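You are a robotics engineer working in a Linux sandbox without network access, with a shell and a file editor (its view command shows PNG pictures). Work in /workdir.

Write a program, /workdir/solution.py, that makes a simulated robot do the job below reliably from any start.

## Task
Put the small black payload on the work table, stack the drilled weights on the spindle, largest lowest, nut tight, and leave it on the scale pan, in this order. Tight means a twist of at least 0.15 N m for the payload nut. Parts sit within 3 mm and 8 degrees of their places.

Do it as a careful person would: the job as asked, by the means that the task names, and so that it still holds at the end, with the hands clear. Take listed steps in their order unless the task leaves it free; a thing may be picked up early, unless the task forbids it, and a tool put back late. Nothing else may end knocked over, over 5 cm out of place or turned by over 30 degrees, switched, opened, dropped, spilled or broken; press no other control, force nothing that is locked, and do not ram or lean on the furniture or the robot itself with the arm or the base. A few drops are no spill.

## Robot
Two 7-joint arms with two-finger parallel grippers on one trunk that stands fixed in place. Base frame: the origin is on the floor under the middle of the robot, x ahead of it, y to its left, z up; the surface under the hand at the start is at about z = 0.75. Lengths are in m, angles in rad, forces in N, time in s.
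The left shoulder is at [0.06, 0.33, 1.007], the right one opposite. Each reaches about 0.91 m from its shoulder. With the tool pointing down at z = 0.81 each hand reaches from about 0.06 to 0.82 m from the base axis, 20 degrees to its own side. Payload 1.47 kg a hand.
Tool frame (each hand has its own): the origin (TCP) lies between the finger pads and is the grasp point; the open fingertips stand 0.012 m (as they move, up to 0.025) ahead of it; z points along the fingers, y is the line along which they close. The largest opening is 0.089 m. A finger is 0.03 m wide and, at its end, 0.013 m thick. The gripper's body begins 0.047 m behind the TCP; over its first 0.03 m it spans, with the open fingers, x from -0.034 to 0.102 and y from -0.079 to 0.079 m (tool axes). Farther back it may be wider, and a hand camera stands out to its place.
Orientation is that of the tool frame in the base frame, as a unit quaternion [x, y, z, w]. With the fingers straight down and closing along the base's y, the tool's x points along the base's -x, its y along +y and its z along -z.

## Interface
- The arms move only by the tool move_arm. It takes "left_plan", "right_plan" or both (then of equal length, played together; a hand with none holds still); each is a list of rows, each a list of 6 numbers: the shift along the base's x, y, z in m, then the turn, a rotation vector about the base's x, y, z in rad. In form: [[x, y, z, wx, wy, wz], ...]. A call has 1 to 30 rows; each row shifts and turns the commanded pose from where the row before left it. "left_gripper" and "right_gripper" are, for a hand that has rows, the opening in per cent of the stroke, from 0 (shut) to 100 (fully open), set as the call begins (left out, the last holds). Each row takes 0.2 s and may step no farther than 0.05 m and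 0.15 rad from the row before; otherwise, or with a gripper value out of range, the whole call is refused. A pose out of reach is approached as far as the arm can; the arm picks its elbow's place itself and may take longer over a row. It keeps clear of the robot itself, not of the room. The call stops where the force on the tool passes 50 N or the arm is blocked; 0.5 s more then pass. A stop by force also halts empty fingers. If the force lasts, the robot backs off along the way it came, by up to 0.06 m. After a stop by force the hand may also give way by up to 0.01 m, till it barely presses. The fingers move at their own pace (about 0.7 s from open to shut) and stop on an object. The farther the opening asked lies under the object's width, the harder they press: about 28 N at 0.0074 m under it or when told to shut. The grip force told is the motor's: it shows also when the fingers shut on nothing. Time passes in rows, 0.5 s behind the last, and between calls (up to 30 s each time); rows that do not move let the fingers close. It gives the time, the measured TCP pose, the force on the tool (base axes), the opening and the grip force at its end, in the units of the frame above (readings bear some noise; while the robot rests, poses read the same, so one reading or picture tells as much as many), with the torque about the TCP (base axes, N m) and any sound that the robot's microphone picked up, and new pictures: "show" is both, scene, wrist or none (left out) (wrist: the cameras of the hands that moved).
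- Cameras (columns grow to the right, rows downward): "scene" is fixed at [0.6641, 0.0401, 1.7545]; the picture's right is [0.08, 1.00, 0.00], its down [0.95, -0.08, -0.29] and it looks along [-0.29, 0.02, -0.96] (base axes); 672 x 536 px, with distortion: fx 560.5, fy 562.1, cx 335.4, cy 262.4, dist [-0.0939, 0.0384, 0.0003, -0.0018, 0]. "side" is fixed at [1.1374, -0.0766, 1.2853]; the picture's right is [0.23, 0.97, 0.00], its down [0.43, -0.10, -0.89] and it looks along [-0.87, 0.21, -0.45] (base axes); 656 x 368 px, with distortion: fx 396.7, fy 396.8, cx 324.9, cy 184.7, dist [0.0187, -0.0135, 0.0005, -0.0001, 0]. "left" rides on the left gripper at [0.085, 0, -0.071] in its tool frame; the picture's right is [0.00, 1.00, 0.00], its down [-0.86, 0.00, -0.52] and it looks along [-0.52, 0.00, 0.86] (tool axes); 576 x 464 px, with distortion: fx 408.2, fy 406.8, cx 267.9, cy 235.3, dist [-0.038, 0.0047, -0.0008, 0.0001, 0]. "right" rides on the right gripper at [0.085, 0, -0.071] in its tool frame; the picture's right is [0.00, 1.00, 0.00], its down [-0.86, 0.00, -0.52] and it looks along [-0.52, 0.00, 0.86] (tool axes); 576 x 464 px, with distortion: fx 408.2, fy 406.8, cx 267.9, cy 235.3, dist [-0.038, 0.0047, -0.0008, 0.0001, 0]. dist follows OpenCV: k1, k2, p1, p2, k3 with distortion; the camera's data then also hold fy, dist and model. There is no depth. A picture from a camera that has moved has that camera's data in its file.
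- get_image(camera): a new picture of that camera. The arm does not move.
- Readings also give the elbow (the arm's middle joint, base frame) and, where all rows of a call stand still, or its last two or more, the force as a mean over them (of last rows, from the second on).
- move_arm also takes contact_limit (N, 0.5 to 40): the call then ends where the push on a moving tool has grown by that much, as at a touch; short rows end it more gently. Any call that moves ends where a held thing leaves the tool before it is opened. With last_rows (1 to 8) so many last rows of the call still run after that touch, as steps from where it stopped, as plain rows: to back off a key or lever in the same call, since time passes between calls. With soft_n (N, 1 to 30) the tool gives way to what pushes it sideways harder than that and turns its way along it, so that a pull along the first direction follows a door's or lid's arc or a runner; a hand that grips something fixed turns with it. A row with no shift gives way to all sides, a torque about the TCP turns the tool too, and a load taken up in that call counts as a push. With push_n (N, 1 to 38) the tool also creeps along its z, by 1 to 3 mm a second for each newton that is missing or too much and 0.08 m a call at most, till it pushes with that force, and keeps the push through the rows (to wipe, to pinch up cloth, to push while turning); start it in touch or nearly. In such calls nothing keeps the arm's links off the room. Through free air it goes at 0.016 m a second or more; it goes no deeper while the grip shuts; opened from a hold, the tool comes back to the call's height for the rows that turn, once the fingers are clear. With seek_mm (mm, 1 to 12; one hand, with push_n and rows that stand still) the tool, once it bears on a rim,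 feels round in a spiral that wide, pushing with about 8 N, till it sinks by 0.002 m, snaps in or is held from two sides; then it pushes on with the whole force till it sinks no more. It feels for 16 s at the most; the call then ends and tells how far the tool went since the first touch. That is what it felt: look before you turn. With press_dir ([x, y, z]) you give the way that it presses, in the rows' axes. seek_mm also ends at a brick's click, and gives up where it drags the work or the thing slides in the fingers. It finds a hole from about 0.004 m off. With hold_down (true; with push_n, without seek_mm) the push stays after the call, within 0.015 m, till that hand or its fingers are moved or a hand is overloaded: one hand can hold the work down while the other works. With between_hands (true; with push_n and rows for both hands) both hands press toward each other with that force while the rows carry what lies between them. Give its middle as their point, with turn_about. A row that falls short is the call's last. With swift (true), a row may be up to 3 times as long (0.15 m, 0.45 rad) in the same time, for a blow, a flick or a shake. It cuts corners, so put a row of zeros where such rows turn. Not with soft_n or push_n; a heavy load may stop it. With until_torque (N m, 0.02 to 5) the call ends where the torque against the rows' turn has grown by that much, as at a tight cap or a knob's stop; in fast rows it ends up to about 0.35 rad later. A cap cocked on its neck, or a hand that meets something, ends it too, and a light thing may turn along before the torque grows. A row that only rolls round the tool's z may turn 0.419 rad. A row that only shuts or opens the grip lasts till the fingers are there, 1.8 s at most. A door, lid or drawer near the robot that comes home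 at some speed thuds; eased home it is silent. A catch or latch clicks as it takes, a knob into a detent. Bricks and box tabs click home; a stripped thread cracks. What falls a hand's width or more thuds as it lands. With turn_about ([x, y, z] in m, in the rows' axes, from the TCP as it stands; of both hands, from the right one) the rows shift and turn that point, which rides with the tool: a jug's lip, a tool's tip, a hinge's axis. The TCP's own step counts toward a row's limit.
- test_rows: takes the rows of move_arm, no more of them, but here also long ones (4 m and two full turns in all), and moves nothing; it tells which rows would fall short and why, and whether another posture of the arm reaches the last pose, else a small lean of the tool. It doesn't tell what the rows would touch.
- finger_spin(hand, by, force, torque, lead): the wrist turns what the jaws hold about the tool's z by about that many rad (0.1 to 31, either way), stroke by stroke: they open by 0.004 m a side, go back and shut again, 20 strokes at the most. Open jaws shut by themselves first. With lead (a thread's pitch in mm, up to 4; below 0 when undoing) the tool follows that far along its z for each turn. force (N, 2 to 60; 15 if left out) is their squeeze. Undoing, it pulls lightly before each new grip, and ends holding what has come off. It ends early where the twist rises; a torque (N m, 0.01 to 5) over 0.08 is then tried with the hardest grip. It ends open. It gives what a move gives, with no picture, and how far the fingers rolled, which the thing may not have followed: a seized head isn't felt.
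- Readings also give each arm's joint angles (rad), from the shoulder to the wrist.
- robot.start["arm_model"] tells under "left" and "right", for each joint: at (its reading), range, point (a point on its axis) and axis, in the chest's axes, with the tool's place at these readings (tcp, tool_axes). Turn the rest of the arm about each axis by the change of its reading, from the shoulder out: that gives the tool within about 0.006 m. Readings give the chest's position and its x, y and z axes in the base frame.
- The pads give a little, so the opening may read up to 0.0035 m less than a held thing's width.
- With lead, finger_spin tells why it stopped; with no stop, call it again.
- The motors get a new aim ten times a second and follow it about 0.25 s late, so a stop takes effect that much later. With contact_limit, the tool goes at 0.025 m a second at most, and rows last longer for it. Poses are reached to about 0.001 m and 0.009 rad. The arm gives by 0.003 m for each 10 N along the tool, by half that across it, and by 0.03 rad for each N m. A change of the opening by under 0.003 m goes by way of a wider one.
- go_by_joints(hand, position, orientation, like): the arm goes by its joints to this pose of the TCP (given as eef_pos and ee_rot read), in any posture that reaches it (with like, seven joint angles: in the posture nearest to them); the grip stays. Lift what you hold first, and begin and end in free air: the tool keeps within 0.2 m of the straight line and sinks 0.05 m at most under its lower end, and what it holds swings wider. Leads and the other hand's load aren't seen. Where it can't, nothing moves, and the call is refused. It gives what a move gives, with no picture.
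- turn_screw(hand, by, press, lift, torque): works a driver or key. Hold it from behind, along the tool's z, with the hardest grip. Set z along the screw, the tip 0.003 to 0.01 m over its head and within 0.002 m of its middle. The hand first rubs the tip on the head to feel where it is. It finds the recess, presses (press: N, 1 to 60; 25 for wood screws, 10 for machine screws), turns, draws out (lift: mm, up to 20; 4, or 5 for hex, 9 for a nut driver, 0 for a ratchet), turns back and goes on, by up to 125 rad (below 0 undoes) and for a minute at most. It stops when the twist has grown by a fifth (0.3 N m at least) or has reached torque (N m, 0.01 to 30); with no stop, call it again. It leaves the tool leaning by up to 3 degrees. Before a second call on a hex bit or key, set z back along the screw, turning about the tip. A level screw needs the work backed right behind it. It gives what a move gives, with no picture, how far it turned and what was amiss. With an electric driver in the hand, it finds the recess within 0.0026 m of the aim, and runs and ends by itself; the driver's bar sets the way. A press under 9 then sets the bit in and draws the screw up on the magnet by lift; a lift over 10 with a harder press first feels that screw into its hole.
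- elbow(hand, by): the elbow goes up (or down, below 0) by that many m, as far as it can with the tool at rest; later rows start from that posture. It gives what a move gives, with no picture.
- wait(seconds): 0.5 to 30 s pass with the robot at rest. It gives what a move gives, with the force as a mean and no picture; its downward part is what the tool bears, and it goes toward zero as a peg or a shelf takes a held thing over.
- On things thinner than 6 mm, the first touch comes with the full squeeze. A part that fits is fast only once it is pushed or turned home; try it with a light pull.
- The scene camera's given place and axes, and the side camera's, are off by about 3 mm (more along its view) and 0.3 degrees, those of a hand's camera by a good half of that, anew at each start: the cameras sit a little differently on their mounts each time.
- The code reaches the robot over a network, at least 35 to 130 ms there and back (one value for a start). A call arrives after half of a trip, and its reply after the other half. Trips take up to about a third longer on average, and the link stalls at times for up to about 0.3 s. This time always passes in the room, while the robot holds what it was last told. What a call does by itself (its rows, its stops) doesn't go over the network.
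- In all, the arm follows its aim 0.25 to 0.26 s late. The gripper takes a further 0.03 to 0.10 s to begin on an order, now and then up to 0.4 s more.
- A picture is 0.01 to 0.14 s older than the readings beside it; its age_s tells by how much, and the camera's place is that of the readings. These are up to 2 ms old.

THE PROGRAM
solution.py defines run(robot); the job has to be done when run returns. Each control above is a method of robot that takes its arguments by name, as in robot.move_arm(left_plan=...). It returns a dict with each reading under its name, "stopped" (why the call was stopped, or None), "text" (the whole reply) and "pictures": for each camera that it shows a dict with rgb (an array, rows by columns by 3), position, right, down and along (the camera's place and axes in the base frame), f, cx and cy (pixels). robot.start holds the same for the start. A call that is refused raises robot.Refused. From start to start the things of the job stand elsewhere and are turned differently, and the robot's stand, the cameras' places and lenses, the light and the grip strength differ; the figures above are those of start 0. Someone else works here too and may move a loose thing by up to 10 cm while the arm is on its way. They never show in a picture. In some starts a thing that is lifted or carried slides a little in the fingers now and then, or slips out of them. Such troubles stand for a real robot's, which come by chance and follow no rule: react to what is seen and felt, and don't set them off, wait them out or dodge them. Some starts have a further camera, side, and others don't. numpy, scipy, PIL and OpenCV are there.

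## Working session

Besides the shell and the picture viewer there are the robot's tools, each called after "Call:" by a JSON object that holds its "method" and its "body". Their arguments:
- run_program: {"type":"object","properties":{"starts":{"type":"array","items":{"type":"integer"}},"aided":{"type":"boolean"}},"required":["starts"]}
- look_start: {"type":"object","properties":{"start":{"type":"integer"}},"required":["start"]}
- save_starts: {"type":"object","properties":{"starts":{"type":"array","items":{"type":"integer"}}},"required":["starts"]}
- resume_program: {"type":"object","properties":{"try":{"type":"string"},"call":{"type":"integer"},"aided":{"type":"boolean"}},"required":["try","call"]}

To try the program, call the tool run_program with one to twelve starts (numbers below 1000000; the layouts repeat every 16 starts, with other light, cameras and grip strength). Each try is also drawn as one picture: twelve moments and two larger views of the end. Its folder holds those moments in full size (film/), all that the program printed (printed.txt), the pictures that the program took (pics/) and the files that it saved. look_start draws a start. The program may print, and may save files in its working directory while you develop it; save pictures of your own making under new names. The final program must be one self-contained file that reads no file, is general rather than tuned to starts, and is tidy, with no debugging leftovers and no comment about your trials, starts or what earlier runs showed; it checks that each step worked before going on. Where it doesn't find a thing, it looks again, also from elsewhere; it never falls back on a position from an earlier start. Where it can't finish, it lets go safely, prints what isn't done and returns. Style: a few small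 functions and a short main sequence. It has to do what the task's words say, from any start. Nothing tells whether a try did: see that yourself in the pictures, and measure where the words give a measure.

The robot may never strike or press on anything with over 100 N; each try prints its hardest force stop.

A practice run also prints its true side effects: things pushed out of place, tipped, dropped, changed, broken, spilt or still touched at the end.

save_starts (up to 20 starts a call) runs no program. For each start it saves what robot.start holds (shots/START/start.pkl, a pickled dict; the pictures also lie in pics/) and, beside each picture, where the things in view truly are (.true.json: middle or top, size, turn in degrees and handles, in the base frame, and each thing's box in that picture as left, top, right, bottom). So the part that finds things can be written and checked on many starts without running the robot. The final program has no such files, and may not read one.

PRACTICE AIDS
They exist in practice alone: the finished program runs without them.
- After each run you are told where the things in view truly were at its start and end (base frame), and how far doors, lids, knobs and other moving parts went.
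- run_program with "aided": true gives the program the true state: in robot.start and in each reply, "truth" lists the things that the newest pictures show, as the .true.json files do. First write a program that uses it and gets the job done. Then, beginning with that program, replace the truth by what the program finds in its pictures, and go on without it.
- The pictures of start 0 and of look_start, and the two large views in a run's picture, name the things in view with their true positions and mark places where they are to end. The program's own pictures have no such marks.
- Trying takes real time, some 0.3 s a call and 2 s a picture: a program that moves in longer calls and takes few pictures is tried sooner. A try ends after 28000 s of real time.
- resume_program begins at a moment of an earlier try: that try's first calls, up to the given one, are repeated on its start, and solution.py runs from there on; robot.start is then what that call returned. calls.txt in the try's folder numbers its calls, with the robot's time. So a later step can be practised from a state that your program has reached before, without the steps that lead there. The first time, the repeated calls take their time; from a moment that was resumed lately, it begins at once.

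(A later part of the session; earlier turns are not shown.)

```bash
cd /workdir && cat build.sh && wc -l src/*.py && cat src/head.py && cat src/job.py
```

```text
#!/bin/sh
# ./build.sh [dev [scenario]]
cd /workdir; cat src/head.py src/vision.py src/arm.py src/job.py > clean.py
if [ "$1" = dev ]; then cat clean.py src/dev.py ${2:+src/scen_$2.py} > solution.py; else cp clean.py solution.py; fi
python3 -c "import ast;ast.parse(open('solution.py').read())" && wc -l clean.py
  228 src/arm.py
   87 src/dev.py
   62 src/head.py
  550 src/job.py
   15 src/scen_drop.py
   25 src/scen_lay.py
   15 src/scen_nut.py
   26 src/scen_tip.py
  301 src/vision.py
 1309 total
"""Takes the payload off the scale, stacks the drilled weights on the spindle, tightens the nut
and leaves the stack on the scale pan."""
from collections import namedtuple
from functools import partial
from itertools import product, starmap, takewhile

import cv2
import numpy as np
from scipy import ndimage
from scipy.optimize import least_squares
from scipy.spatial import ConvexHull
from scipy.spatial.transform import Rotation

Pose = namedtuple("Pose", "position yaw tilt")
Sighting = namedtuple("Sighting", "foot yaw score misfit lean", defaults=[0.0])
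Hold = namedtuple("Hold", "part offset tilt")
# A part's outline has `radius` (half the width across flats) at `height`, and `low_radius` at `low`.
# `top` is the height of its middle: the hole's mouth, the rod's tip or the screw's head.
# The fingertips grip it `grip_height` over its foot.
Part = namedtuple("Part", "name colour hexagon radius height low_radius low top grip_width grip_height")

LARGE = Part("large weight", "iron", True, 0.023, 0.021, 0.0202, 0.001, 0.0198, 0.046, 0.003)
MEDIUM = Part("medium weight", "iron", True, 0.017, 0.017, 0.015, 0.001, 0.016, 0.034, 0.003)
SMALL = Part("small weight", "iron", True, 0.0136, 0.013, 0.012, 0.001, 0.0123, 0.0272, 0.003)
NUT = Part("nut", "brass", False, 0.0127, 0.014, 0.0127, 0.0045, 0.0144, 0.0258, 0.003)
SPINDLE = Part("spindle", "steel", False, 0.022, 0.009, 0.022, 0.009, 0.07, 0.006, 0.045)
STACK = Part("stack", "iron", True, 0.023, 0.03, 0.0202, 0.01, 0.074, 0.0258, 0.063)
BOLTED = Part("bolted stack", "brass", False, 0.013, 0.074, 0.013, 0.074, 0.074, 0.0258, 0.063)
DROPPED_STACK = BOLTED._replace(name="dropped stack", grip_width=0.046, grip_height=0.003)
PAYLOAD = LARGE._replace(name="payload", top=0.038)
BIG_WEIGHT = LARGE._replace(name="weight on the pan", radius=0.056, height=0.044, low_radius=0.05)
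STACKS = STACK, BOLTED, DROPPED_STACK
THIRD_RINGS = {PAYLOAD: [(0.017, 0.036)], NUT: [(0.007, 0.0)]}
# Where a toppled stack shows each colour: mm along it from the large weight's base, to either side, and up.
TOPPLED_MARKS = {"steel": [(0, 0, 50), (-1, 12, 47)],
                 "brass": [(58, 0, 26), (57, 9, 22)],
                 "iron": [(14, 22, 30), (18, 0, 46), (34, 15, 25), (46, 11, 21)],
                 "light": [(14, 30, 28), (34, 23, 22), (47, 19, 18)]}

TABLE, PAN, CLUTTER_TOP, TALL_TOP, HOVER = 0.75, 0.857, 0.795, 0.97, 0.94
CARRY_LEVELS = CLUTTER_TOP + 0.015, PAN + 0.02, PAN + 0.085, TALL_TOP + 0.01
ROD_TIP, ROD_RADIUS, HOLE_RADIUS, SCREW_RADIUS = 0.82, 0.003, 0.0037, 0.005
SEATS = {LARGE: 0.759, MEDIUM: 0.780, SMALL: 0.797, NUT: 0.810}
SCALE_SIZE = np.array([0.233, 0.289])
AREA = (0.16, 0.92), (-0.3, 0.62)
FULL_OPENING, ELBOW_BULGE, WORK_MARGIN = 0.0889, 0.11, 0.12
UP = np.array([0.0, 0.0, 1.0])

PARKS = {"left": Pose(np.array([0.64, 0.12, 1.25]), 2.8, 0.8),
         "right": Pose(np.array([0.35, -0.45, 1.2]), 2.75, 0.3)}
LOOKOUTS = {"right": [Pose(np.array([0.30, 0.02, 1.04]), -np.pi / 2, 0.7),
                      Pose(np.array([0.50, -0.06, 1.04]), np.pi, 0.54)],
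            "left": [Pose(np.array([0.68, 0.05, 1.04]), np.pi, 0.54),
                     Pose(np.array([0.60, 0.20, 1.08]), np.pi, 0.25)]}
CALIBRATION_VIEWS = [(-1, -0.03, 0.95), (-1, -0.04, 0.88), (-1, 0.06, 0.88), (1, 0.06, 0.88), (1, -0.04, 0.88),
                     (0, -0.03, 0.88), (0, 0.05, 0.88)]
MEETING = np.array([0.45, 0.0, 0.95])
TILTS, LOW_TILTS = np.radians([0, 8, 16, 24, 32, -8, -16]), np.radians([-16, -22])
WOUND, STROKE, STROKES = np.radians(335), np.radians(310), 8
NUDGES = 0.001 * np.array([[0, 0], [0, 0], [1.2, 0], [-1.2, 0], [0, 1], [0, -1]])
TIGHT_ENOUGH, AMPLY_TIGHT = 0.18, 0.24
SURE = 0.6


def first(options, complaint):
    for option in options:
        return option
    raise Trouble(complaint)


class Bench:
    """The two arms, and what is known of the things on the table."""

    def __init__(self, robot):
        self.robot = robot
        self.right, self.left = self.arms = Arm(robot, "right"), Arm(robot, "left")
        self.table, self.pan_spot, self.places, self.spoiled = None, None, {}, []
        self.unsure, self.missed, self.on_rod = set(), {DROPPED_STACK}, set()

    def use(self, arm):
        for other in self.arms:
            if other is not arm:
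                other.park()
        arm.rise(HOVER)
        return arm

    def surveys(self):
        """More and more pictures of the table, from new places each time."""
        views = []
        for shift in ([0, 0, 0], [0.05, 0.04, -0.04], [0.02, -0.06, -0.05]):
            for arm in self.arms:
                for pose in (shifted(pose, shift) for pose in LOOKOUTS[arm.side]):
                    if arm.reaches(pose):
                        self.use(arm).travel(pose)
                        views.append(arm.look())
            views.append(View(self.robot.get_image(camera="scene")["pictures"]["scene"]))
            yield views

    def spot(self, views, part, expected=None):
        """Find the part and note its place. One that was lost may have fallen over, or on to the pan."""
        def allowed(seen):
            sure = seen.score > SURE or seen.lean or expected is not None and apart(seen.foot, expected) < 0.015
            mistakable = seen.lean or part in STACKS
            taken = any(apart(seen.foot, at.foot) < 0.02 for other, at in self.places.items() if other is not part)
            taken = taken or mistakable and self.room(seen.foot + 0.01 * UP, part) < -0.005
            return sure and not taken and self.table.on_scale(seen.foot) == (seen.foot[2] > CLUTTER_TOP)

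        lost = part in self.missed | self.left.dropped | self.right.dropped
        levels = [TABLE, PAN] if lost or part in (PAYLOAD, BOLTED) else [TABLE]
        seen = find(views, part, levels, allowed, lost and part in (PAYLOAD, DROPPED_STACK, *SEATS))
        if seen:
            self.places[part] = seen
            self.unsure.discard(part)
        return seen

    def spot_again(self, view, part, expected=None):
        self.unsure.add(part)
        return self.spot([view], part, self.places[part].foot if part in self.places else expected)

    def locate(self, part):
        if part in self.places and part not in self.unsure:
            return self.places[part]
        for views in self.surveys():
            if self.spot(views, part):
                return self.places[part]
            self.missed.add(part)
        raise Trouble(f"the {part.name} is nowhere to be seen")

    def rename(self, part, whole):
        self.places[whole] = self.places.pop(part)
        self.unsure.discard(whole)

    def room(self, points, but=None):
        """How far, sideways, each point is from anything that stands as high as it."""
        things = [(top, distance[self.table.cell(points)]) for top, distance in self.table.levels]
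        things += [(seen.foot[2] + max(part.height, part.top), apart(points, seen.foot) - 1.15 * part.radius)
                   for part, seen in self.places.items() if part is not but]
        return np.min([np.where(points[..., 2] < top + 0.005, gap, 1) for top, gap in things], 0)

    def free_room(self, feet, but=None):
        return np.minimum(self.room(feet, but), self.table.inside[self.table.cell(feet)])

    def hand_room(self, pose, opening, but=None):
        return self.room(pose.position + hand_outline(opening) @ orientation(pose).T, but).min()

    def ranked(self, options, part, but):
        """Of the (arm, pose, cost) options, those within reach: roomy, easy and not yet failed ones first."""
        def merit(option):
            arm, pose, cost = option
            room = self.hand_room(pose, arm.opening(part), but)
            failed = sum(apart(at, pose.position) < 0.04 and np.cos(yaw - pose.yaw) > 0.7 for at, yaw in self.spoiled)
            ease = 0.001 * np.cos(pose.yaw - arm.yaw) - 0.002 * arm.parked
            return min(room, 0.012) - cost + ease - 0.015 * failed / (failed + 1)

        options = sorted(options, key=merit, reverse=True)
        return ((arm, pose) for arm, pose, _ in options if arm.reaches(pose, hover_over(pose)))

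    def grip_for(self, part, looking=None):
        """The best arm and pose to grip the part. An arm that is `looking` at it would rather stay."""
        def option(arm, yaw, tilt, aside):
            pose = grip_pose(part, foot + aside * unit(yaw), yaw, tilt)
            hard_to_turn = lying * np.cos(yaw - seen.yaw) + (arm is self.right) + 4 * (tilt not in LOW_TILTS)
            bother = (hard_to_turn if seen.lean else 0) - int(arm is looking and arm.is_over(pose))
            return arm, pose, max(0.025 * tilt, -0.04 * tilt) + 0.7 * abs(aside) + 0.005 * bother

        seen = self.locate(part)
        lying = 0 < seen.lean < 2
        foot = seen.foot + 0.015 * lying * unit(seen.yaw)
        yaws = seen.yaw + np.radians(np.arange(0, 360, 180 if lying else 60 if part.hexagon else 20))
        tilts = np.union1d(TILTS, LOW_TILTS) if seen.lean else TILTS
        options = starmap(option, product(self.arms, yaws, tilts, (0, 0.006, -0.006)))
        return first(self.ranked(options, part, part), f"no way to get at the {part.name}")

    def drop_poses(self, arm, foot, but=None):
        """Poses that bring the held part's foot to that place, the best first."""
        options = [(arm, arm.holding_at(foot, yaw), 0) for yaw in arm.yaw + np.radians(np.arange(0, 360, 20))]
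        return (pose for _, pose in self.ranked(options, arm.held.part, but))

    def table_poses(self, arm, merit):
        """Poses that put the held part on the table, the places of the highest merit first."""
        feet = self.table.points[::2, ::2].reshape(-1, 3)
        feet = feet[abs(apart(feet, arm.shoulder) - 0.52) < 0.2 + 0.1 * abs(arm.held.tilt)]
        for foot in feet[np.argsort(0.03 * apart(feet, arm.position) - merit(feet))][:600]:
            yield from self.drop_poses(arm, foot)

    def turning_poses(self, arm, turn):
        """Poses that put the held part on the table, and leave the hand room to lean back that far."""
        feet = self.table.points[::5, ::5].reshape(-1, 3)
        for clear, swing in product((0.05, 0.033), range(0, 180, 30)):
            for foot in sorted(feet[self.free_room(feet) > clear], key=partial(apart, arm.position)):
                for yaw in arm.bearing(foot) + np.pi + np.radians([swing, -swing]):
                    pose = arm.holding_at(foot, yaw)
                    stages = leaning_back(pose, turn)
                    ends = pose, at_height(stages[-1], pose.position[2])
                    if min(self.hand_room(end, arm.width + 0.016) for end in ends) > 0.005 and arm.follows(stages):
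                        yield pose

    def open_ground(self, feet):
        return self.free_room(feet).clip(max=0.06)

    def skim(self, arm, goal):
        """Feel the way toward the goal, as far as the held part can go close over what it stood on."""
        points = arm.position + arm.extent() @ arm.rotation.T
        shifts = np.linspace(0, 1, 25)[:, None] * (goal.position - arm.position) * [1, 1, 0]
        ends = [np.zeros(3)]
        for lift in (0.015, 0.03, 0.045):
            ends += takewhile(lambda shift: self.room(points + shift).min() > 0.012
                              and arm.reaches(Pose(arm.position + shift, arm.yaw, arm.tilt)), shifts + lift * UP)
        start, end = arm.aim[0], arm.aim[0] + max(ends, key=lambda shift: np.hypot(*shift[:2]) - shift[2])
        arm.rise(end[2])
        if arm.feel_to(end, limit=8, step=0.01):
            arm.feel_to(np.r_[start[:2], end[2]], limit=8, step=0.01)
            part = arm.held.part
            arm.let_go()
            raise Trouble(f"the {part.name} touched something while it was carried")

    def routes(self, arm, goal, lowest):
        """Clear ways for the held part to a place over the goal, the low and short ones first."""
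        spots = self.table.points[::10, ::10][self.table.inside[::10, ::10] > 0]
        detours = apart(spots, arm.position) + apart(spots, goal.position) - apart(arm.position, goal.position)
        spots = spots[np.argsort(detours)[:(detours < 0.3).sum()]]
        for level in np.unique(np.maximum(lowest, CARRY_LEVELS)):
            z = arm.position[2] + max(0, level - arm.held_foot()[2])
            start = at_height(Pose(arm.position, arm.yaw, goal.tilt), z)
            end = at_height(goal, min(z, hover_over(goal).position[2]))
            vias = [[at_height(pose._replace(position=spot), z)]
                    for spot in spots[self.room(spots + (level - TABLE) * UP) > 0.04] for pose in (start, end)]
            for route in ([start, *via, end] for via in [[]] + vias):
                if arm.reaches(*route) and self.room(arm.sweep(route)).min() > 0.012:
                    yield route

    def carry(self, arm, goal, lowest=TABLE):
        """Take the held part to a place over the goal: low at first, then round or over the taller things."""
        self.skim(arm, goal)
        start, *route = first(self.routes(arm, goal, lowest), f"no way to carry the {arm.held.part.name}")
        arm.rise(start.position[2])
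        for pose in route:
            arm.travel(pose)


def approach(bench, part):
    """Bring an open hand over the part, looking again until the part stays where it was expected."""
    arm, pose = bench.grip_for(part)
    for _ in range(7):
        bench.use(arm).travel(hover_over(pose))
        arm.fingers(arm.opening(part))
        view = arm.look()
        looking = arm if bench.spot_again(view, part) else None
        if not looking:
            bench.spoiled.append((arm.position, arm.yaw))
        for other in SEATS.keys() & bench.places.keys() - {part}:
            bench.spot([view], other)
        arm, pose = bench.grip_for(part, looking)
        if arm is looking and arm.is_over(pose):
            return arm, pose
    raise Trouble(f"the {part.name} is not where it was seen")


def lower_round(arm, part, pose):
    arm.move(np.r_[pose.position[:2], arm.aim[0][2]], orientation(pose))
    if arm.feel_to(pose.position):
        raise Trouble(f"the hand touched something on its way to the {part.name}")


def take_hold(bench, arm, part, tilt):
    """Shut the fingers on the part, and note how it sits in them."""
    foot, lean = bench.places[part].foot, bench.places[part].lean
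    if not arm.grips(part.grip_width, 0.009 if lean else 0.0025):
        raise Trouble(f"the fingers missed the {part.name}")
    if part in SEATS and not lean:
        foot = fit_hole(arm.look(), part, foot, 0.004)
        if foot is None:
            raise Trouble(f"the {part.name} sits badly in the fingers")
    arm.held = Hold(part, arm.rotation.T @ (foot - arm.position), tilt)
    del bench.places[part]


def turn_over(bench, arm, part, pose):
    """Take a fallen part to where the hand has room to lean back, and turn it till it falls toward upright.
    One that could only be gripped awkwardly is just laid on open ground, the other way round if need be."""
    seen = bench.places[part]
    turn, wrong_end = np.radians(76 if seen.lean > 1.6 else 52), seen.lean < 2 and np.cos(pose.yaw - seen.yaw) > 0
    arm.fingers(part.grip_width + 0.024)
    lower_round(arm, part, pose)
    take_hold(bench, arm, part, pose.tilt)
    if pose.tilt not in LOW_TILTS:
        poses, turn = bench.table_poses(arm, bench.open_ground), 0
    else:
        poses = (pose._replace(yaw=pose.yaw + np.pi * wrong_end) for pose in bench.turning_poses(arm, turn))
    pose = first((pose for pose in poses if bench.hand_room(pose, arm.width + 0.016) > 0.005
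                  and arm.reaches(pose, hover_over(pose))), f"no room to turn the {part.name} over")
    bench.carry(arm, pose)
    stages = leaning_back(pose, turn)[:None if turn and not wrong_end else 1]
    for stage in stages:
        arm.travel(stage)
    arm.let_go()
    for stage in stages[::-1] + [hover_over(pose)]:
        arm.travel(stage)
    bench.spot_again(arm.look(), part)


def stand_up(bench, part):
    """Bring an open hand over the part, after setting it upright if it has fallen over."""
    for _ in range(6):
        arm, pose = approach(bench, part)
        if not bench.places[part].lean:
            return arm, pose
        turn_over(bench, arm, part, pose)
    raise Trouble(f"the {part.name} will not stand upright")


def pick(bench, part):
    arm, pose = stand_up(bench, part)
    lower_round(arm, part, pose)
    take_hold(bench, arm, part, pose.tilt)
    return arm


def sight_hold(arm, view):
    """The held part's foot in the tool's axes. A hole that has moved in the picture has mostly slid down."""
    part, foot = arm.held.part, arm.held_foot()
    seen = fit_hole(view, part, foot, 0.006)
    if seen is None:
        raise Trouble(f"the {part.name} has shifted in the fingers")
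    ray = seen + part.top * UP - view.eye
    slope = apart(seen, view.eye) / -ray[2]
    sunk = max(0, apart(foot, view.eye) - apart(seen, view.eye)) * slope / (slope ** 2 + 0.05)
    return arm.rotation.T @ (seen - sunk * ray / ray[2] - arm.position)


def set_down(bench, arm, level):
    """Lower the held part until it stands, let go of it, and see that it stays."""
    part = arm.held.part
    touched = arm.feel_to(arm.aim[0] + (level - 0.012 - arm.held_foot()[2]) * UP, limit=6)
    foot, most_slide = arm.held_foot(), part.top - part.grip_height + 0.003
    if not touched or foot[2] > level + most_slide:
        bench.table.block(foot)
        raise Trouble(f"the {part.name} found no place to stand")
    arm.release()
    seen = bench.spot_again(arm.look(), part, foot)
    if not seen or seen.lean or apart(seen.foot, foot) > 0.02:
        raise Trouble(f"the {part.name} does not stand where it was put")


def put_on_table(bench, arm, merit):
    pose = first(bench.table_poses(arm, merit), f"no place for the {arm.held.part.name}")
    bench.carry(arm, pose)
    set_down(bench, arm, TABLE)


def working_room(bench, feet):
    """The least margin that the spindle would have there, for both arms and a hand that turns over it."""
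    margins = [bench.free_room(feet, SPINDLE) - 0.045,
               bench.room(feet + (PAN - 0.01 - TABLE) * UP, PAYLOAD) - 0.06,
               bench.room(feet + (PAN + 0.03 - TABLE) * UP, PAYLOAD) - 0.105]
    return np.min(margins + [0.155 - abs(apart(feet, arm.shoulder) - 0.505) for arm in bench.arms], 0)


def work_spot(bench):
    """The spindle's own place if there is room enough round it, else a better one."""
    foot = bench.locate(SPINDLE).foot
    feet = np.r_[[foot], bench.table.points.reshape(-1, 3)]
    merit = np.minimum(working_room(bench, feet), 0.02) - 0.03 * apart(feet, foot)
    return foot if merit[0] > min(-0.005, merit.max() - 0.008) else feet[merit.argmax()]


def calibrate(bench, arm):
    """Find how the hand's camera sits on its mount, from views of the spindle's disc all round."""
    views, pixels, foot = [], [], bench.locate(SPINDLE).foot
    bench.use(arm).fingers(FULL_OPENING)
    poses = [at_height(Pose(foot - ahead * unit(yaw), yaw, 0), z)
             for turn, ahead, z in CALIBRATION_VIEWS for yaw in [arm.bearing(foot) + np.pi + turn]]
    for pose in filter(arm.reaches, poses):
        arm.travel(pose)
        view = arm.look()
        seen = bench.spot_again(view, SPINDLE)
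        if seen and apart(seen.foot, foot) > 0.012:
            raise Trouble("the spindle is not where it was seen")
        if seen and seen.score > SURE:
            views.append(view)
            pixels.append(view.project(seen.foot + SPINDLE.height * UP))
        if len(views) == 5:
            break
    else:
        raise Trouble("the spindle cannot be made out")

    def misfit(unknowns):
        middle = np.r_[unknowns[6:], TABLE + SPINDLE.height]
        shown = [view.correct(unknowns[:6]).project(middle) for view in views]
        return np.r_[np.ravel(np.subtract(shown, pixels)) / 0.25, unknowns[:3] / 0.002, unknowns[3:6] / 0.003]

    best = least_squares(misfit, np.r_[np.zeros(6), foot[:2]], x_scale=0.002)
    if abs(best.fun).max() > 5:
        raise Trouble("the views of the spindle do not agree")
    arm.mount_error, arm.calibrated = best.x[:6], True
    bench.places[SPINDLE] = seen._replace(foot=np.r_[best.x[6:], TABLE])


def sight_rod(bench, arm, pose, base):
    """See the rod and the held part's hole in one picture. Gives the TCP's place with the part on the tip."""
    part, expected = arm.held.part, bench.places[base].foot
    height = ROD_TIP + 0.05 + arm.position[2] - arm.held_foot()[2]
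    aside = (0.03 + 0.1 * pose.tilt) * unit(pose.yaw)
    arm.move(np.r_[(expected + aside)[:2], height], orientation(pose))
    view = arm.look()
    seen = bench.spot_again(view, base)
    if not seen or apart(seen.foot, expected) > 0.015:
        raise Trouble("the spindle is not where it was seen")
    rod = seen.foot if base is SPINDLE else fit_rod(view, seen.foot, SEATS[part])
    return np.r_[rod[:2], ROD_TIP] - orientation(pose) @ sight_hold(arm, view)


def enters(arm, on_tip, depth):
    """Lower the held part over the rod's tip. Tells whether it went down that far."""
    arm.move(on_tip + 0.018 * UP)
    arm.feel_to(on_tip - 0.008 * UP, limit=3, step=0.002)
    if on_tip[2] - 0.0024 < arm.position[2]:
        return False
    if depth > 0.012:
        arm.feel_to(on_tip - (depth + 0.003) * UP)
    return depth < 0.012 or arm.position[2] < on_tip[2] - 0.012


def look_around(bench):
    bench.right.park()
    for views in bench.surveys():
        payload = find(views, PAYLOAD, [PAN])
        found = {part: find(views, part) for part in (SPINDLE, *SEATS)}
        if payload and all(found.values()):
            break
    if not payload:
        raise Trouble("the payload is nowhere to be seen")
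    bench.places = {part: seen for part, seen in found.items() if seen}
    bench.table = Table(views + [View(bench.robot.start["pictures"]["scene"])], payload.foot, bench.places)
    bench.places[PAYLOAD], bench.pan_spot = payload, payload.foot
    bench.left.wall = max(bench.left.wall, bench.table.left_edge) + 0.005


def clear_pan(bench):
    spot = work_spot(bench)
    put_on_table(bench, pick(bench, PAYLOAD),
                 lambda feet: np.minimum(bench.free_room(feet), apart(feet, spot) - 0.04).clip(max=0.08))


def ready_spindle(bench):
    spot = work_spot(bench)
    if apart(spot, bench.places[SPINDLE].foot) > 0:
        put_on_table(bench, pick(bench, SPINDLE), lambda feet: -apart(feet, spot))
    for arm in sorted(bench.arms, key=lambda arm: arm.parked):
        if not arm.calibrated:
            calibrate(bench, arm)


def slip_on(bench, part):
    """Pick the part up and let it down the rod."""
    base = SPINDLE if part is LARGE else STACK
    if base is SPINDLE:
        ready_spindle(bench)
    seat = np.r_[bench.locate(base).foot[:2], SEATS[part]]
    arm = pick(bench, part)
    pose = first(bench.drop_poses(arm, seat, base), "no way to reach the spindle")
    bench.carry(arm, pose, ROD_TIP + 0.03)
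    for nudge in NUDGES @ unit(pose.yaw + np.array([0, np.pi / 2])):
        if enters(arm, sight_rod(bench, arm, pose, base) + nudge, ROD_TIP - SEATS[part]):
            arm.release()
            bench.rename(base, STACK)
            return bench.on_rod.add(part)
        arm.rise(arm.position[2] + 0.025)
    raise Trouble(f"the {part.name} would not go on the rod")


def reach_nut(bench, stack):
    """Put the left hand's open fingers round the nut of the stack, the wrist wound back."""
    arm = bench.left
    for turn in (0, -1.5, -3, 0, -4.5):
        foot = bench.locate(stack).foot
        pose = grip_pose(stack, foot, arm.bearing(foot) + WOUND, 0)
        bench.use(arm).travel(hover_over(pose._replace(yaw=pose.yaw + turn)))
        arm.fingers(arm.opening(stack))
        seen = bench.spot_again(arm.look(), stack)
        if seen and np.linalg.norm(seen.foot - foot) < 0.01:
            pose = shifted(pose, seen.foot - foot)
            arm.travel(hover_over(pose))
            lower_round(arm, stack, pose)
            return pose
    raise Trouble("the stack is not where it was seen")


def turn_nut(bench):
    """Run the nut down, pressing the spindle to the table so that it stays behind."""
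    arm, pose = bench.left, reach_nut(bench, STACK)
    for _ in range(STROKES):
        if not arm.grips(NUT.grip_width):
            raise Trouble("the fingers missed the nut")
        arm.spin(-STROKE, push_n=10)
        arm.fingers(arm.opening(STACK))
        arm.move(pose.position)
        arm.spin(STROKE)
        arm.travel(pose)
    bench.rename(STACK, BOLTED)


def lift_stack(bench):
    """Take the stack up by its nut, unless the left hand has it already."""
    arm = bench.left
    if not arm.held:
        if BOLTED not in bench.places or BOLTED in bench.unsure:
            bench.places.pop(BOLTED, None)
            stand_up(bench, DROPPED_STACK)
            bench.rename(DROPPED_STACK, BOLTED)
        reach_nut(bench, BOLTED)
        seen = bench.places[BOLTED]
        take_hold(bench, arm, BOLTED, 0)
        arm.held = arm.held._replace(offset=arm.held.offset * [0, 0, 1])
        arm.rise(arm.position[2] + 0.02)
        if arm.load < 2.5:
            arm.held, bench.places[STACK] = Hold(NUT, arm.held.offset - (SEATS[NUT] - TABLE) * UP, 0), seen
            bench.on_rod.remove(NUT)
            raise Trouble("the nut has not caught the thread")


def twist(arm):
    """Turn the nut till the twist between the hands is ample, or the fingers slide round it. Gives the most it was."""
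    torques, most, wound = [0], 0, WOUND
    while wound > WOUND - STROKE and most < AMPLY_TIGHT and sum(torque > 0.1 for torque in torques) < 20:
        step = 0.05 if max(torques[-3:]) > 0.06 else 0.2
        reply, wound = arm.spin(-step), wound - step
        torques.append((reply["left_wrist_torque"][2] - reply["right_wrist_torque"][2]) / 2)
        most = max(most, np.mean(torques[-2:]))
    return most


def tighten(bench):
    """Hold the lifted stack's disc with the right hand, and turn the nut against it with the left."""
    left, right = bench.left, bench.right
    if NUT not in bench.on_rod:
        slip_on(bench, NUT)
    if STACK in bench.places:
        turn_nut(bench)
    lift_stack(bench)
    bench.carry(left, Pose(MEETING, left.bearing(MEETING) + WOUND, 0), MEETING[2])
    hold, pose = left.held, Pose(left.aim[0], left.yaw, 0)
    grip = Pose(left.held_foot() + [0, -0.008, SPINDLE.height - 0.018], -np.pi / 2, np.pi / 2)
    right.travel(shifted(grip, [0, -0.1, 0.08]))
    right.fingers(0.066)
    right.move(grip.position + [0, -0.07, 0])
    try:
        if right.feel_to(grip.position) or not right.grips(2 * SPINDLE.radius):
            raise Trouble("the right hand missed the disc")
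        for _ in range(4):
            most = twist(left)
            if most > TIGHT_ENOUGH:
                return print(f"The nut is tight: {most:.2f} N m.")
            left.fingers(left.opening(BOLTED))
            left.spin((pose.yaw - left.yaw) % (2 * np.pi))
            left.travel(pose)
            left.fingers(0)
            left.held = hold
        raise Trouble("the nut does not get tight")
    finally:
        right.fingers(0.066)
        right.move(grip.position + [0, -0.07, 0])
        right.move(grip.position + [0, -0.1, 0.08])
        right.park()


def leave_on_pan(bench):
    arm = bench.left
    lift_stack(bench)
    bench.carry(arm, first(bench.drop_poses(arm, bench.pan_spot), "no way to reach the pan"), PAN + 0.06)
    set_down(bench, arm, PAN)


def free_hands(bench):
    """Put down what a hand holds, and take the hands up from the table."""
    for arm in bench.arms:
        if arm.held:
            put_on_table(bench, arm, bench.open_ground)
        elif not arm.parked:
            arm.fingers(arm.width + 0.009)
            arm.rise(HOVER)


def succeeds(bench, name, step):
    try:
        step(bench)
        return True
    except (Trouble, bench.robot.Refused) as trouble:
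        print(f"Could not {name}: {trouble}.")
        return False


def achieves(bench, name, step):
    """Try a step several times, with free hands after each failure."""
    for _ in range(7):
        if succeeds(bench, name, step):
            return True
        bench.spoiled += [(arm.position, arm.yaw) for arm in bench.arms]
        if not any(succeeds(bench, "free the hands", free_hands) for _ in range(3)):
            succeeds(bench, "let go", lambda bench: [arm.let_go() for arm in bench.arms if arm.held])
    return False


def run(robot):
    bench = Bench(robot)
    steps = [("look over the table", look_around), ("put the payload on the table", clear_pan),
             *((f"put the {part.name} on the spindle", partial(slip_on, part=part)) for part in SEATS),
             ("tighten the nut", tighten), ("leave the stack on the pan", leave_on_pan)]
    while steps and achieves(bench, *steps[0]):
        steps.pop(0)
    succeeds(bench, "take the hands away", lambda bench: [arm.park() for arm in bench.arms])
    print("Not done: " + "; ".join(name for name, _ in steps) + "." if steps else "Done.")
```

```bash
cd /workdir && cat src/arm.py
```

```text
class Trouble(Exception):
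    """A step did not work."""


def orientation(pose):
    """Tool down, turned by yaw, and leaning by tilt about the line along which it closes."""
    return Rotation.from_euler("ZY", [pose.yaw, np.pi + pose.tilt]).as_matrix()


def at_height(pose, z):
    return pose._replace(position=np.r_[pose.position[:2], z])


def shifted(pose, shift):
    return pose._replace(position=pose.position + shift)


def hover_over(pose):
    return at_height(pose, max(HOVER, pose.position[2] + 0.09))


def leaning_back(pose, turn):
    """The stages by which a hand, a little over this pose, leans back."""
    return [shifted(pose, 0.03 * UP)._replace(tilt=pose.tilt + part) for part in np.linspace(0, turn, 6)]


def fingertip(width):
    """How far ahead of the TCP the fingertips stand at this opening."""
    return np.sqrt(0.055 ** 2 - (width / 2 - 0.009) ** 2) - 0.03


def grip_pose(part, foot, yaw, tilt):
    tips = foot + (part.grip_height + 0.015 * abs(np.sin(tilt))) * UP
    return Pose(tips - orientation(Pose(tips, yaw, tilt))[:, 2] * fingertip(part.grip_width), yaw, tilt)


def hand_outline(width):
    """Points round the fingers, the body, the camera and the wrist, in the tool's axes."""
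    fingers = [(x, width / 2 + thick, z) for x in (-0.015, 0, 0.015)
               for thick, z in ((0, fingertip(width)), (0.013, fingertip(width)), (0.02, 0), (0.03, -0.025))]
    rim = [(-0.034, 0), (-0.034, 0.055), (-0.02, 0.076), (0.02, 0.076), (0.102, 0.045), (0.102, 0)]
    body = [(x, y, z) for a, b in zip(rim, rim[1:]) for x, y in np.linspace(a, b, 5) for z in (-0.047, -0.09)]
    wrist = [(x, y, z) for x, y in ((-0.06, 0), (-0.042, 0.042), (0, 0.06)) for z in -np.geomspace(0.12, 0.3, 5)]
    half = np.array(fingers + body + wrist)
    return np.r_[half, half * [1, -1, 1]]


class Arm:
    def __init__(self, robot, side):
        self.robot, self.side, self.sign = robot, side, 1 if side == "left" else -1
        self.model = {key: np.array(value) for key, value in robot.start["arm_model"][side].items()}
        self.chest = np.array(robot.start["chest position"])
        self.shoulder = self.chest + self.model["point"][0]
        self.wall = self.shoulder[1] + ELBOW_BULGE if side == "left" else np.inf
        self.other_hand = PARKS["right" if side == "left" else "left"].position
        self.mount_error, self.calibrated, self.parked, self.held = np.zeros(6), False, False, None
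        self.dropped = set()
        self.read(robot.start)
        self.aim = self.position, self.rotation
        camera = robot.start["pictures"][side]
        self.mount = {key: self.rotation.T @ camera[key] for key in ("right", "down", "along")}
        self.mount["position"] = self.rotation.T @ (camera["position"] - self.position)

    def read(self, reply):
        self.position = np.array(reply[self.side + "_eef_pos"])
        self.rotation = Rotation.from_quat(reply[self.side + "_ee_rot"]).as_matrix()
        self.yaw = np.arctan2(-self.rotation[0, 1], self.rotation[1, 1])
        self.tilt = np.arctan2(self.rotation[2, 0], -self.rotation[2, 2])
        self.width = reply[self.side + "_gripper_width"]
        self.joints = np.array(reply[self.side + "_joint angles"])
        self.load = -reply[self.side + "_ft_force"][2]

    def call(self, control, aim, **arguments):
        """Run a control that aims the tool at a position and rotation, and notice a lost part."""
        reply = getattr(self.robot, control)(**arguments)
        self.read(reply)
        arrived = not reply["stopped"] and np.linalg.norm(aim[0] - self.position) < 0.004
        self.aim = aim if arrived else (self.position, self.rotation)
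        if self.held and (self.width < 0.7 * self.held.part.grip_width or "left the tool" in str(reply["stopped"])):
            part, self.held = self.held.part, None
            self.dropped.add(part)
            raise Trouble(f"the {part.name} slipped out of the fingers")
        return reply

    def held_foot(self):
        return self.position + self.rotation @ self.held.offset

    def holding_at(self, foot, yaw):
        """The pose that brings the held part's foot to that place."""
        pose = Pose(foot, yaw, self.held.tilt)
        return shifted(pose, -orientation(pose) @ self.held.offset)

    def extent(self):
        """Points round the hand and round the foot of what it holds, in the tool's axes."""
        rim = 1.15 * LARGE.radius * unit(np.arange(12) * np.pi / 6) @ self.rotation
        return np.r_[hand_outline(self.width), self.held.offset + rim]

    def bearing(self, point):
        return np.arctan2(point[1] - self.shoulder[1], point[0] - self.shoulder[0])

    def chain(self, joints):
        """Where the joints' axes and the tool are at these angles."""
        turn, shift, points, axes = np.eye(3), self.chest, [], []
        for point, axis, angle in zip(self.model["point"], self.model["axis"], joints - self.model["at"]):
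            points.append(turn @ point + shift)
            axes.append(turn @ axis)
            turn = turn @ cv2.Rodrigues(axis * angle)[0]
            shift = points[-1] - turn @ point
        return np.array(points), np.array(axes), turn @ self.model["tcp"] + shift, turn @ self.model["tool_axes"].T

    def posture(self, pose):
        """Joint angles for the pose, with the elbow up and clear of the wall and the parked hand, or None."""
        goal, bearing, free = orientation(pose), self.bearing(pose.position), [0, 1, 3, 4, 5, 6]
        roll = (pose.yaw - bearing) % (2 * np.pi) - np.pi
        joints = np.array([-self.sign * bearing, 0.2, 0, 1.6, 0, 1.35, self.sign * roll])
        for _ in range(20):
            points, axes, position, rotation = self.chain(joints)
            error = np.r_[pose.position - position, Rotation.from_matrix(goal @ rotation.T).as_rotvec()]
            if np.linalg.norm(error) < 1e-4:
                low, high = self.model["range"].T
                easy = (joints > low + 0.1).all() and (joints < high - 0.1).all() and joints[3] > 0.62
                clear = points[3, 1] + ELBOW_BULGE * abs(axes[3, 1]) < self.wall
                return joints if easy and clear and np.linalg.norm(points[5] - self.other_hand) > 0.18 else None
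            jacobian = np.c_[np.cross(axes, position - points), axes][free].T
            change = np.linalg.solve(jacobian.T @ jacobian + 1e-4 * np.eye(6), jacobian.T @ error)
            joints[free] += change / max(1, abs(change).max() / 0.5)
        return None

    def reaches(self, *poses):
        return all(self.posture(pose) is not None for pose in poses)

    def follows(self, poses):
        """Whether the arm gets from each of these poses to the next without a flip of the wrist."""
        return self.reaches(*poses) and abs(np.diff([self.posture(pose) for pose in poses], axis=0)).max() < 0.6

    def sweep(self, poses):
        """The points that the hand and what it holds pass, from pose to pose by the joints."""
        stops, extent = [self.posture(pose) for pose in poses], self.extent()
        way = [self.chain(joints)[2:] for a, b in zip(stops, stops[1:]) for joints in np.linspace(a, b, 20)]
        return np.array([position + extent @ rotation.T for position, rotation in way])

    def is_over(self, pose):
        return apart(pose.position, self.position) < 0.012 and np.cos(pose.yaw - self.yaw) > 0.98

    def halfway_to(self, pose):
        middle = (self.position + pose.position) / 2
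        rolls = np.array([self.yaw - self.bearing(self.position), pose.yaw - self.bearing(pose.position)])
        return Pose(middle, self.bearing(middle) + np.mean(rolls % (2 * np.pi)), (self.tilt + pose.tilt) / 2)

    def travel(self, pose, splits=2):
        """Go through free air by the joints, which keeps the elbow in a known place. A wide swing goes in stages."""
        joints, rotation = self.posture(pose), orientation(pose)
        if joints is None:
            raise Trouble(f"a place is out of the {self.side} arm's reach")
        self.parked = False
        try:
            reply = self.call("go_by_joints", (pose.position, rotation), hand=self.side, like=joints.tolist(),
                              position=pose.position.tolist(),
                              orientation=Rotation.from_matrix(rotation).as_quat().tolist())
        except self.robot.Refused:
            if not splits:
                raise
            self.travel(self.halfway_to(pose), splits - 1)
            return self.travel(pose, splits - 1)
        if reply["stopped"] or np.linalg.norm(self.position - pose.position) > 0.01:
            raise Trouble(f"the {self.side} arm did not get there: {reply['stopped']}")

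    def rows(self, shift=np.zeros(3), turn=np.zeros(3), count=1, **options):
        aim = self.aim[0] + shift, Rotation.from_rotvec(turn).as_matrix() @ self.aim[1]
        options[self.side + "_plan"] = [(np.r_[shift, turn] / count).tolist()] * count
        return self.call("move_arm", aim, **options)

    def move(self, position, rotation=None, step=0.03, **options):
        """Go in a straight line. Tells whether something stopped the hand."""
        shift = position - self.aim[0]
        turn = np.zeros(3) if rotation is None else Rotation.from_matrix(rotation @ self.aim[1].T).as_rotvec()
        count = int(min(30, 1 + max(np.linalg.norm(shift) / step, np.linalg.norm(turn) / 0.14)))
        return bool(self.rows(shift, turn, count, **options)["stopped"])

    def feel_to(self, position, limit=5, step=0.005):
        """Go slowly, up to the first touch. Tells whether there was one."""
        return self.move(position, step=step, contact_limit=limit)

    def rise(self, z):
        if self.aim[0][2] < z - 0.002:
            self.move(np.r_[self.aim[0][:2], z])

    def spin(self, angle, **options):
        return self.rows(turn=angle * UP, count=int(np.ceil(abs(angle) / 0.4)), **options)

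    def fingers(self, width):
        self.held = None
        self.rows(**{self.side + "_gripper": min(100.0, 100 * width / FULL_OPENING)})

    def grips(self, width, slack=0.0025):
        """Shut the fingers. Tells whether they stopped on something of that width."""
        self.fingers(0)
        return abs(self.width - width) < slack

    def opening(self, part):
        return part.grip_width + (0.009 if self.calibrated and part in SEATS else 0.016)

    def open_up(self):
        self.fingers(max(self.opening(self.held.part), self.width + 0.008))

    def release(self):
        self.open_up()
        self.rise(max(HOVER, self.position[2] + 0.09))

    def let_go(self):
        """Lower what the hand holds till it meets something, and leave it there."""
        self.feel_to(np.r_[self.aim[0][:2], TABLE], limit=6)
        self.open_up()

    def look(self):
        """A picture, with the camera placed by the tool's pose, which is the steadier reading."""
        picture = dict(self.rows(show="wrist")["pictures"][self.side])
        picture.update({key: self.rotation @ vector for key, vector in self.mount.items()})
        picture["position"] += self.position
        return View(picture, self.mount_error)

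    def park(self):
        if not self.parked:
            self.rise(HOVER)
            self.travel(PARKS[self.side])
            self.parked = True
```

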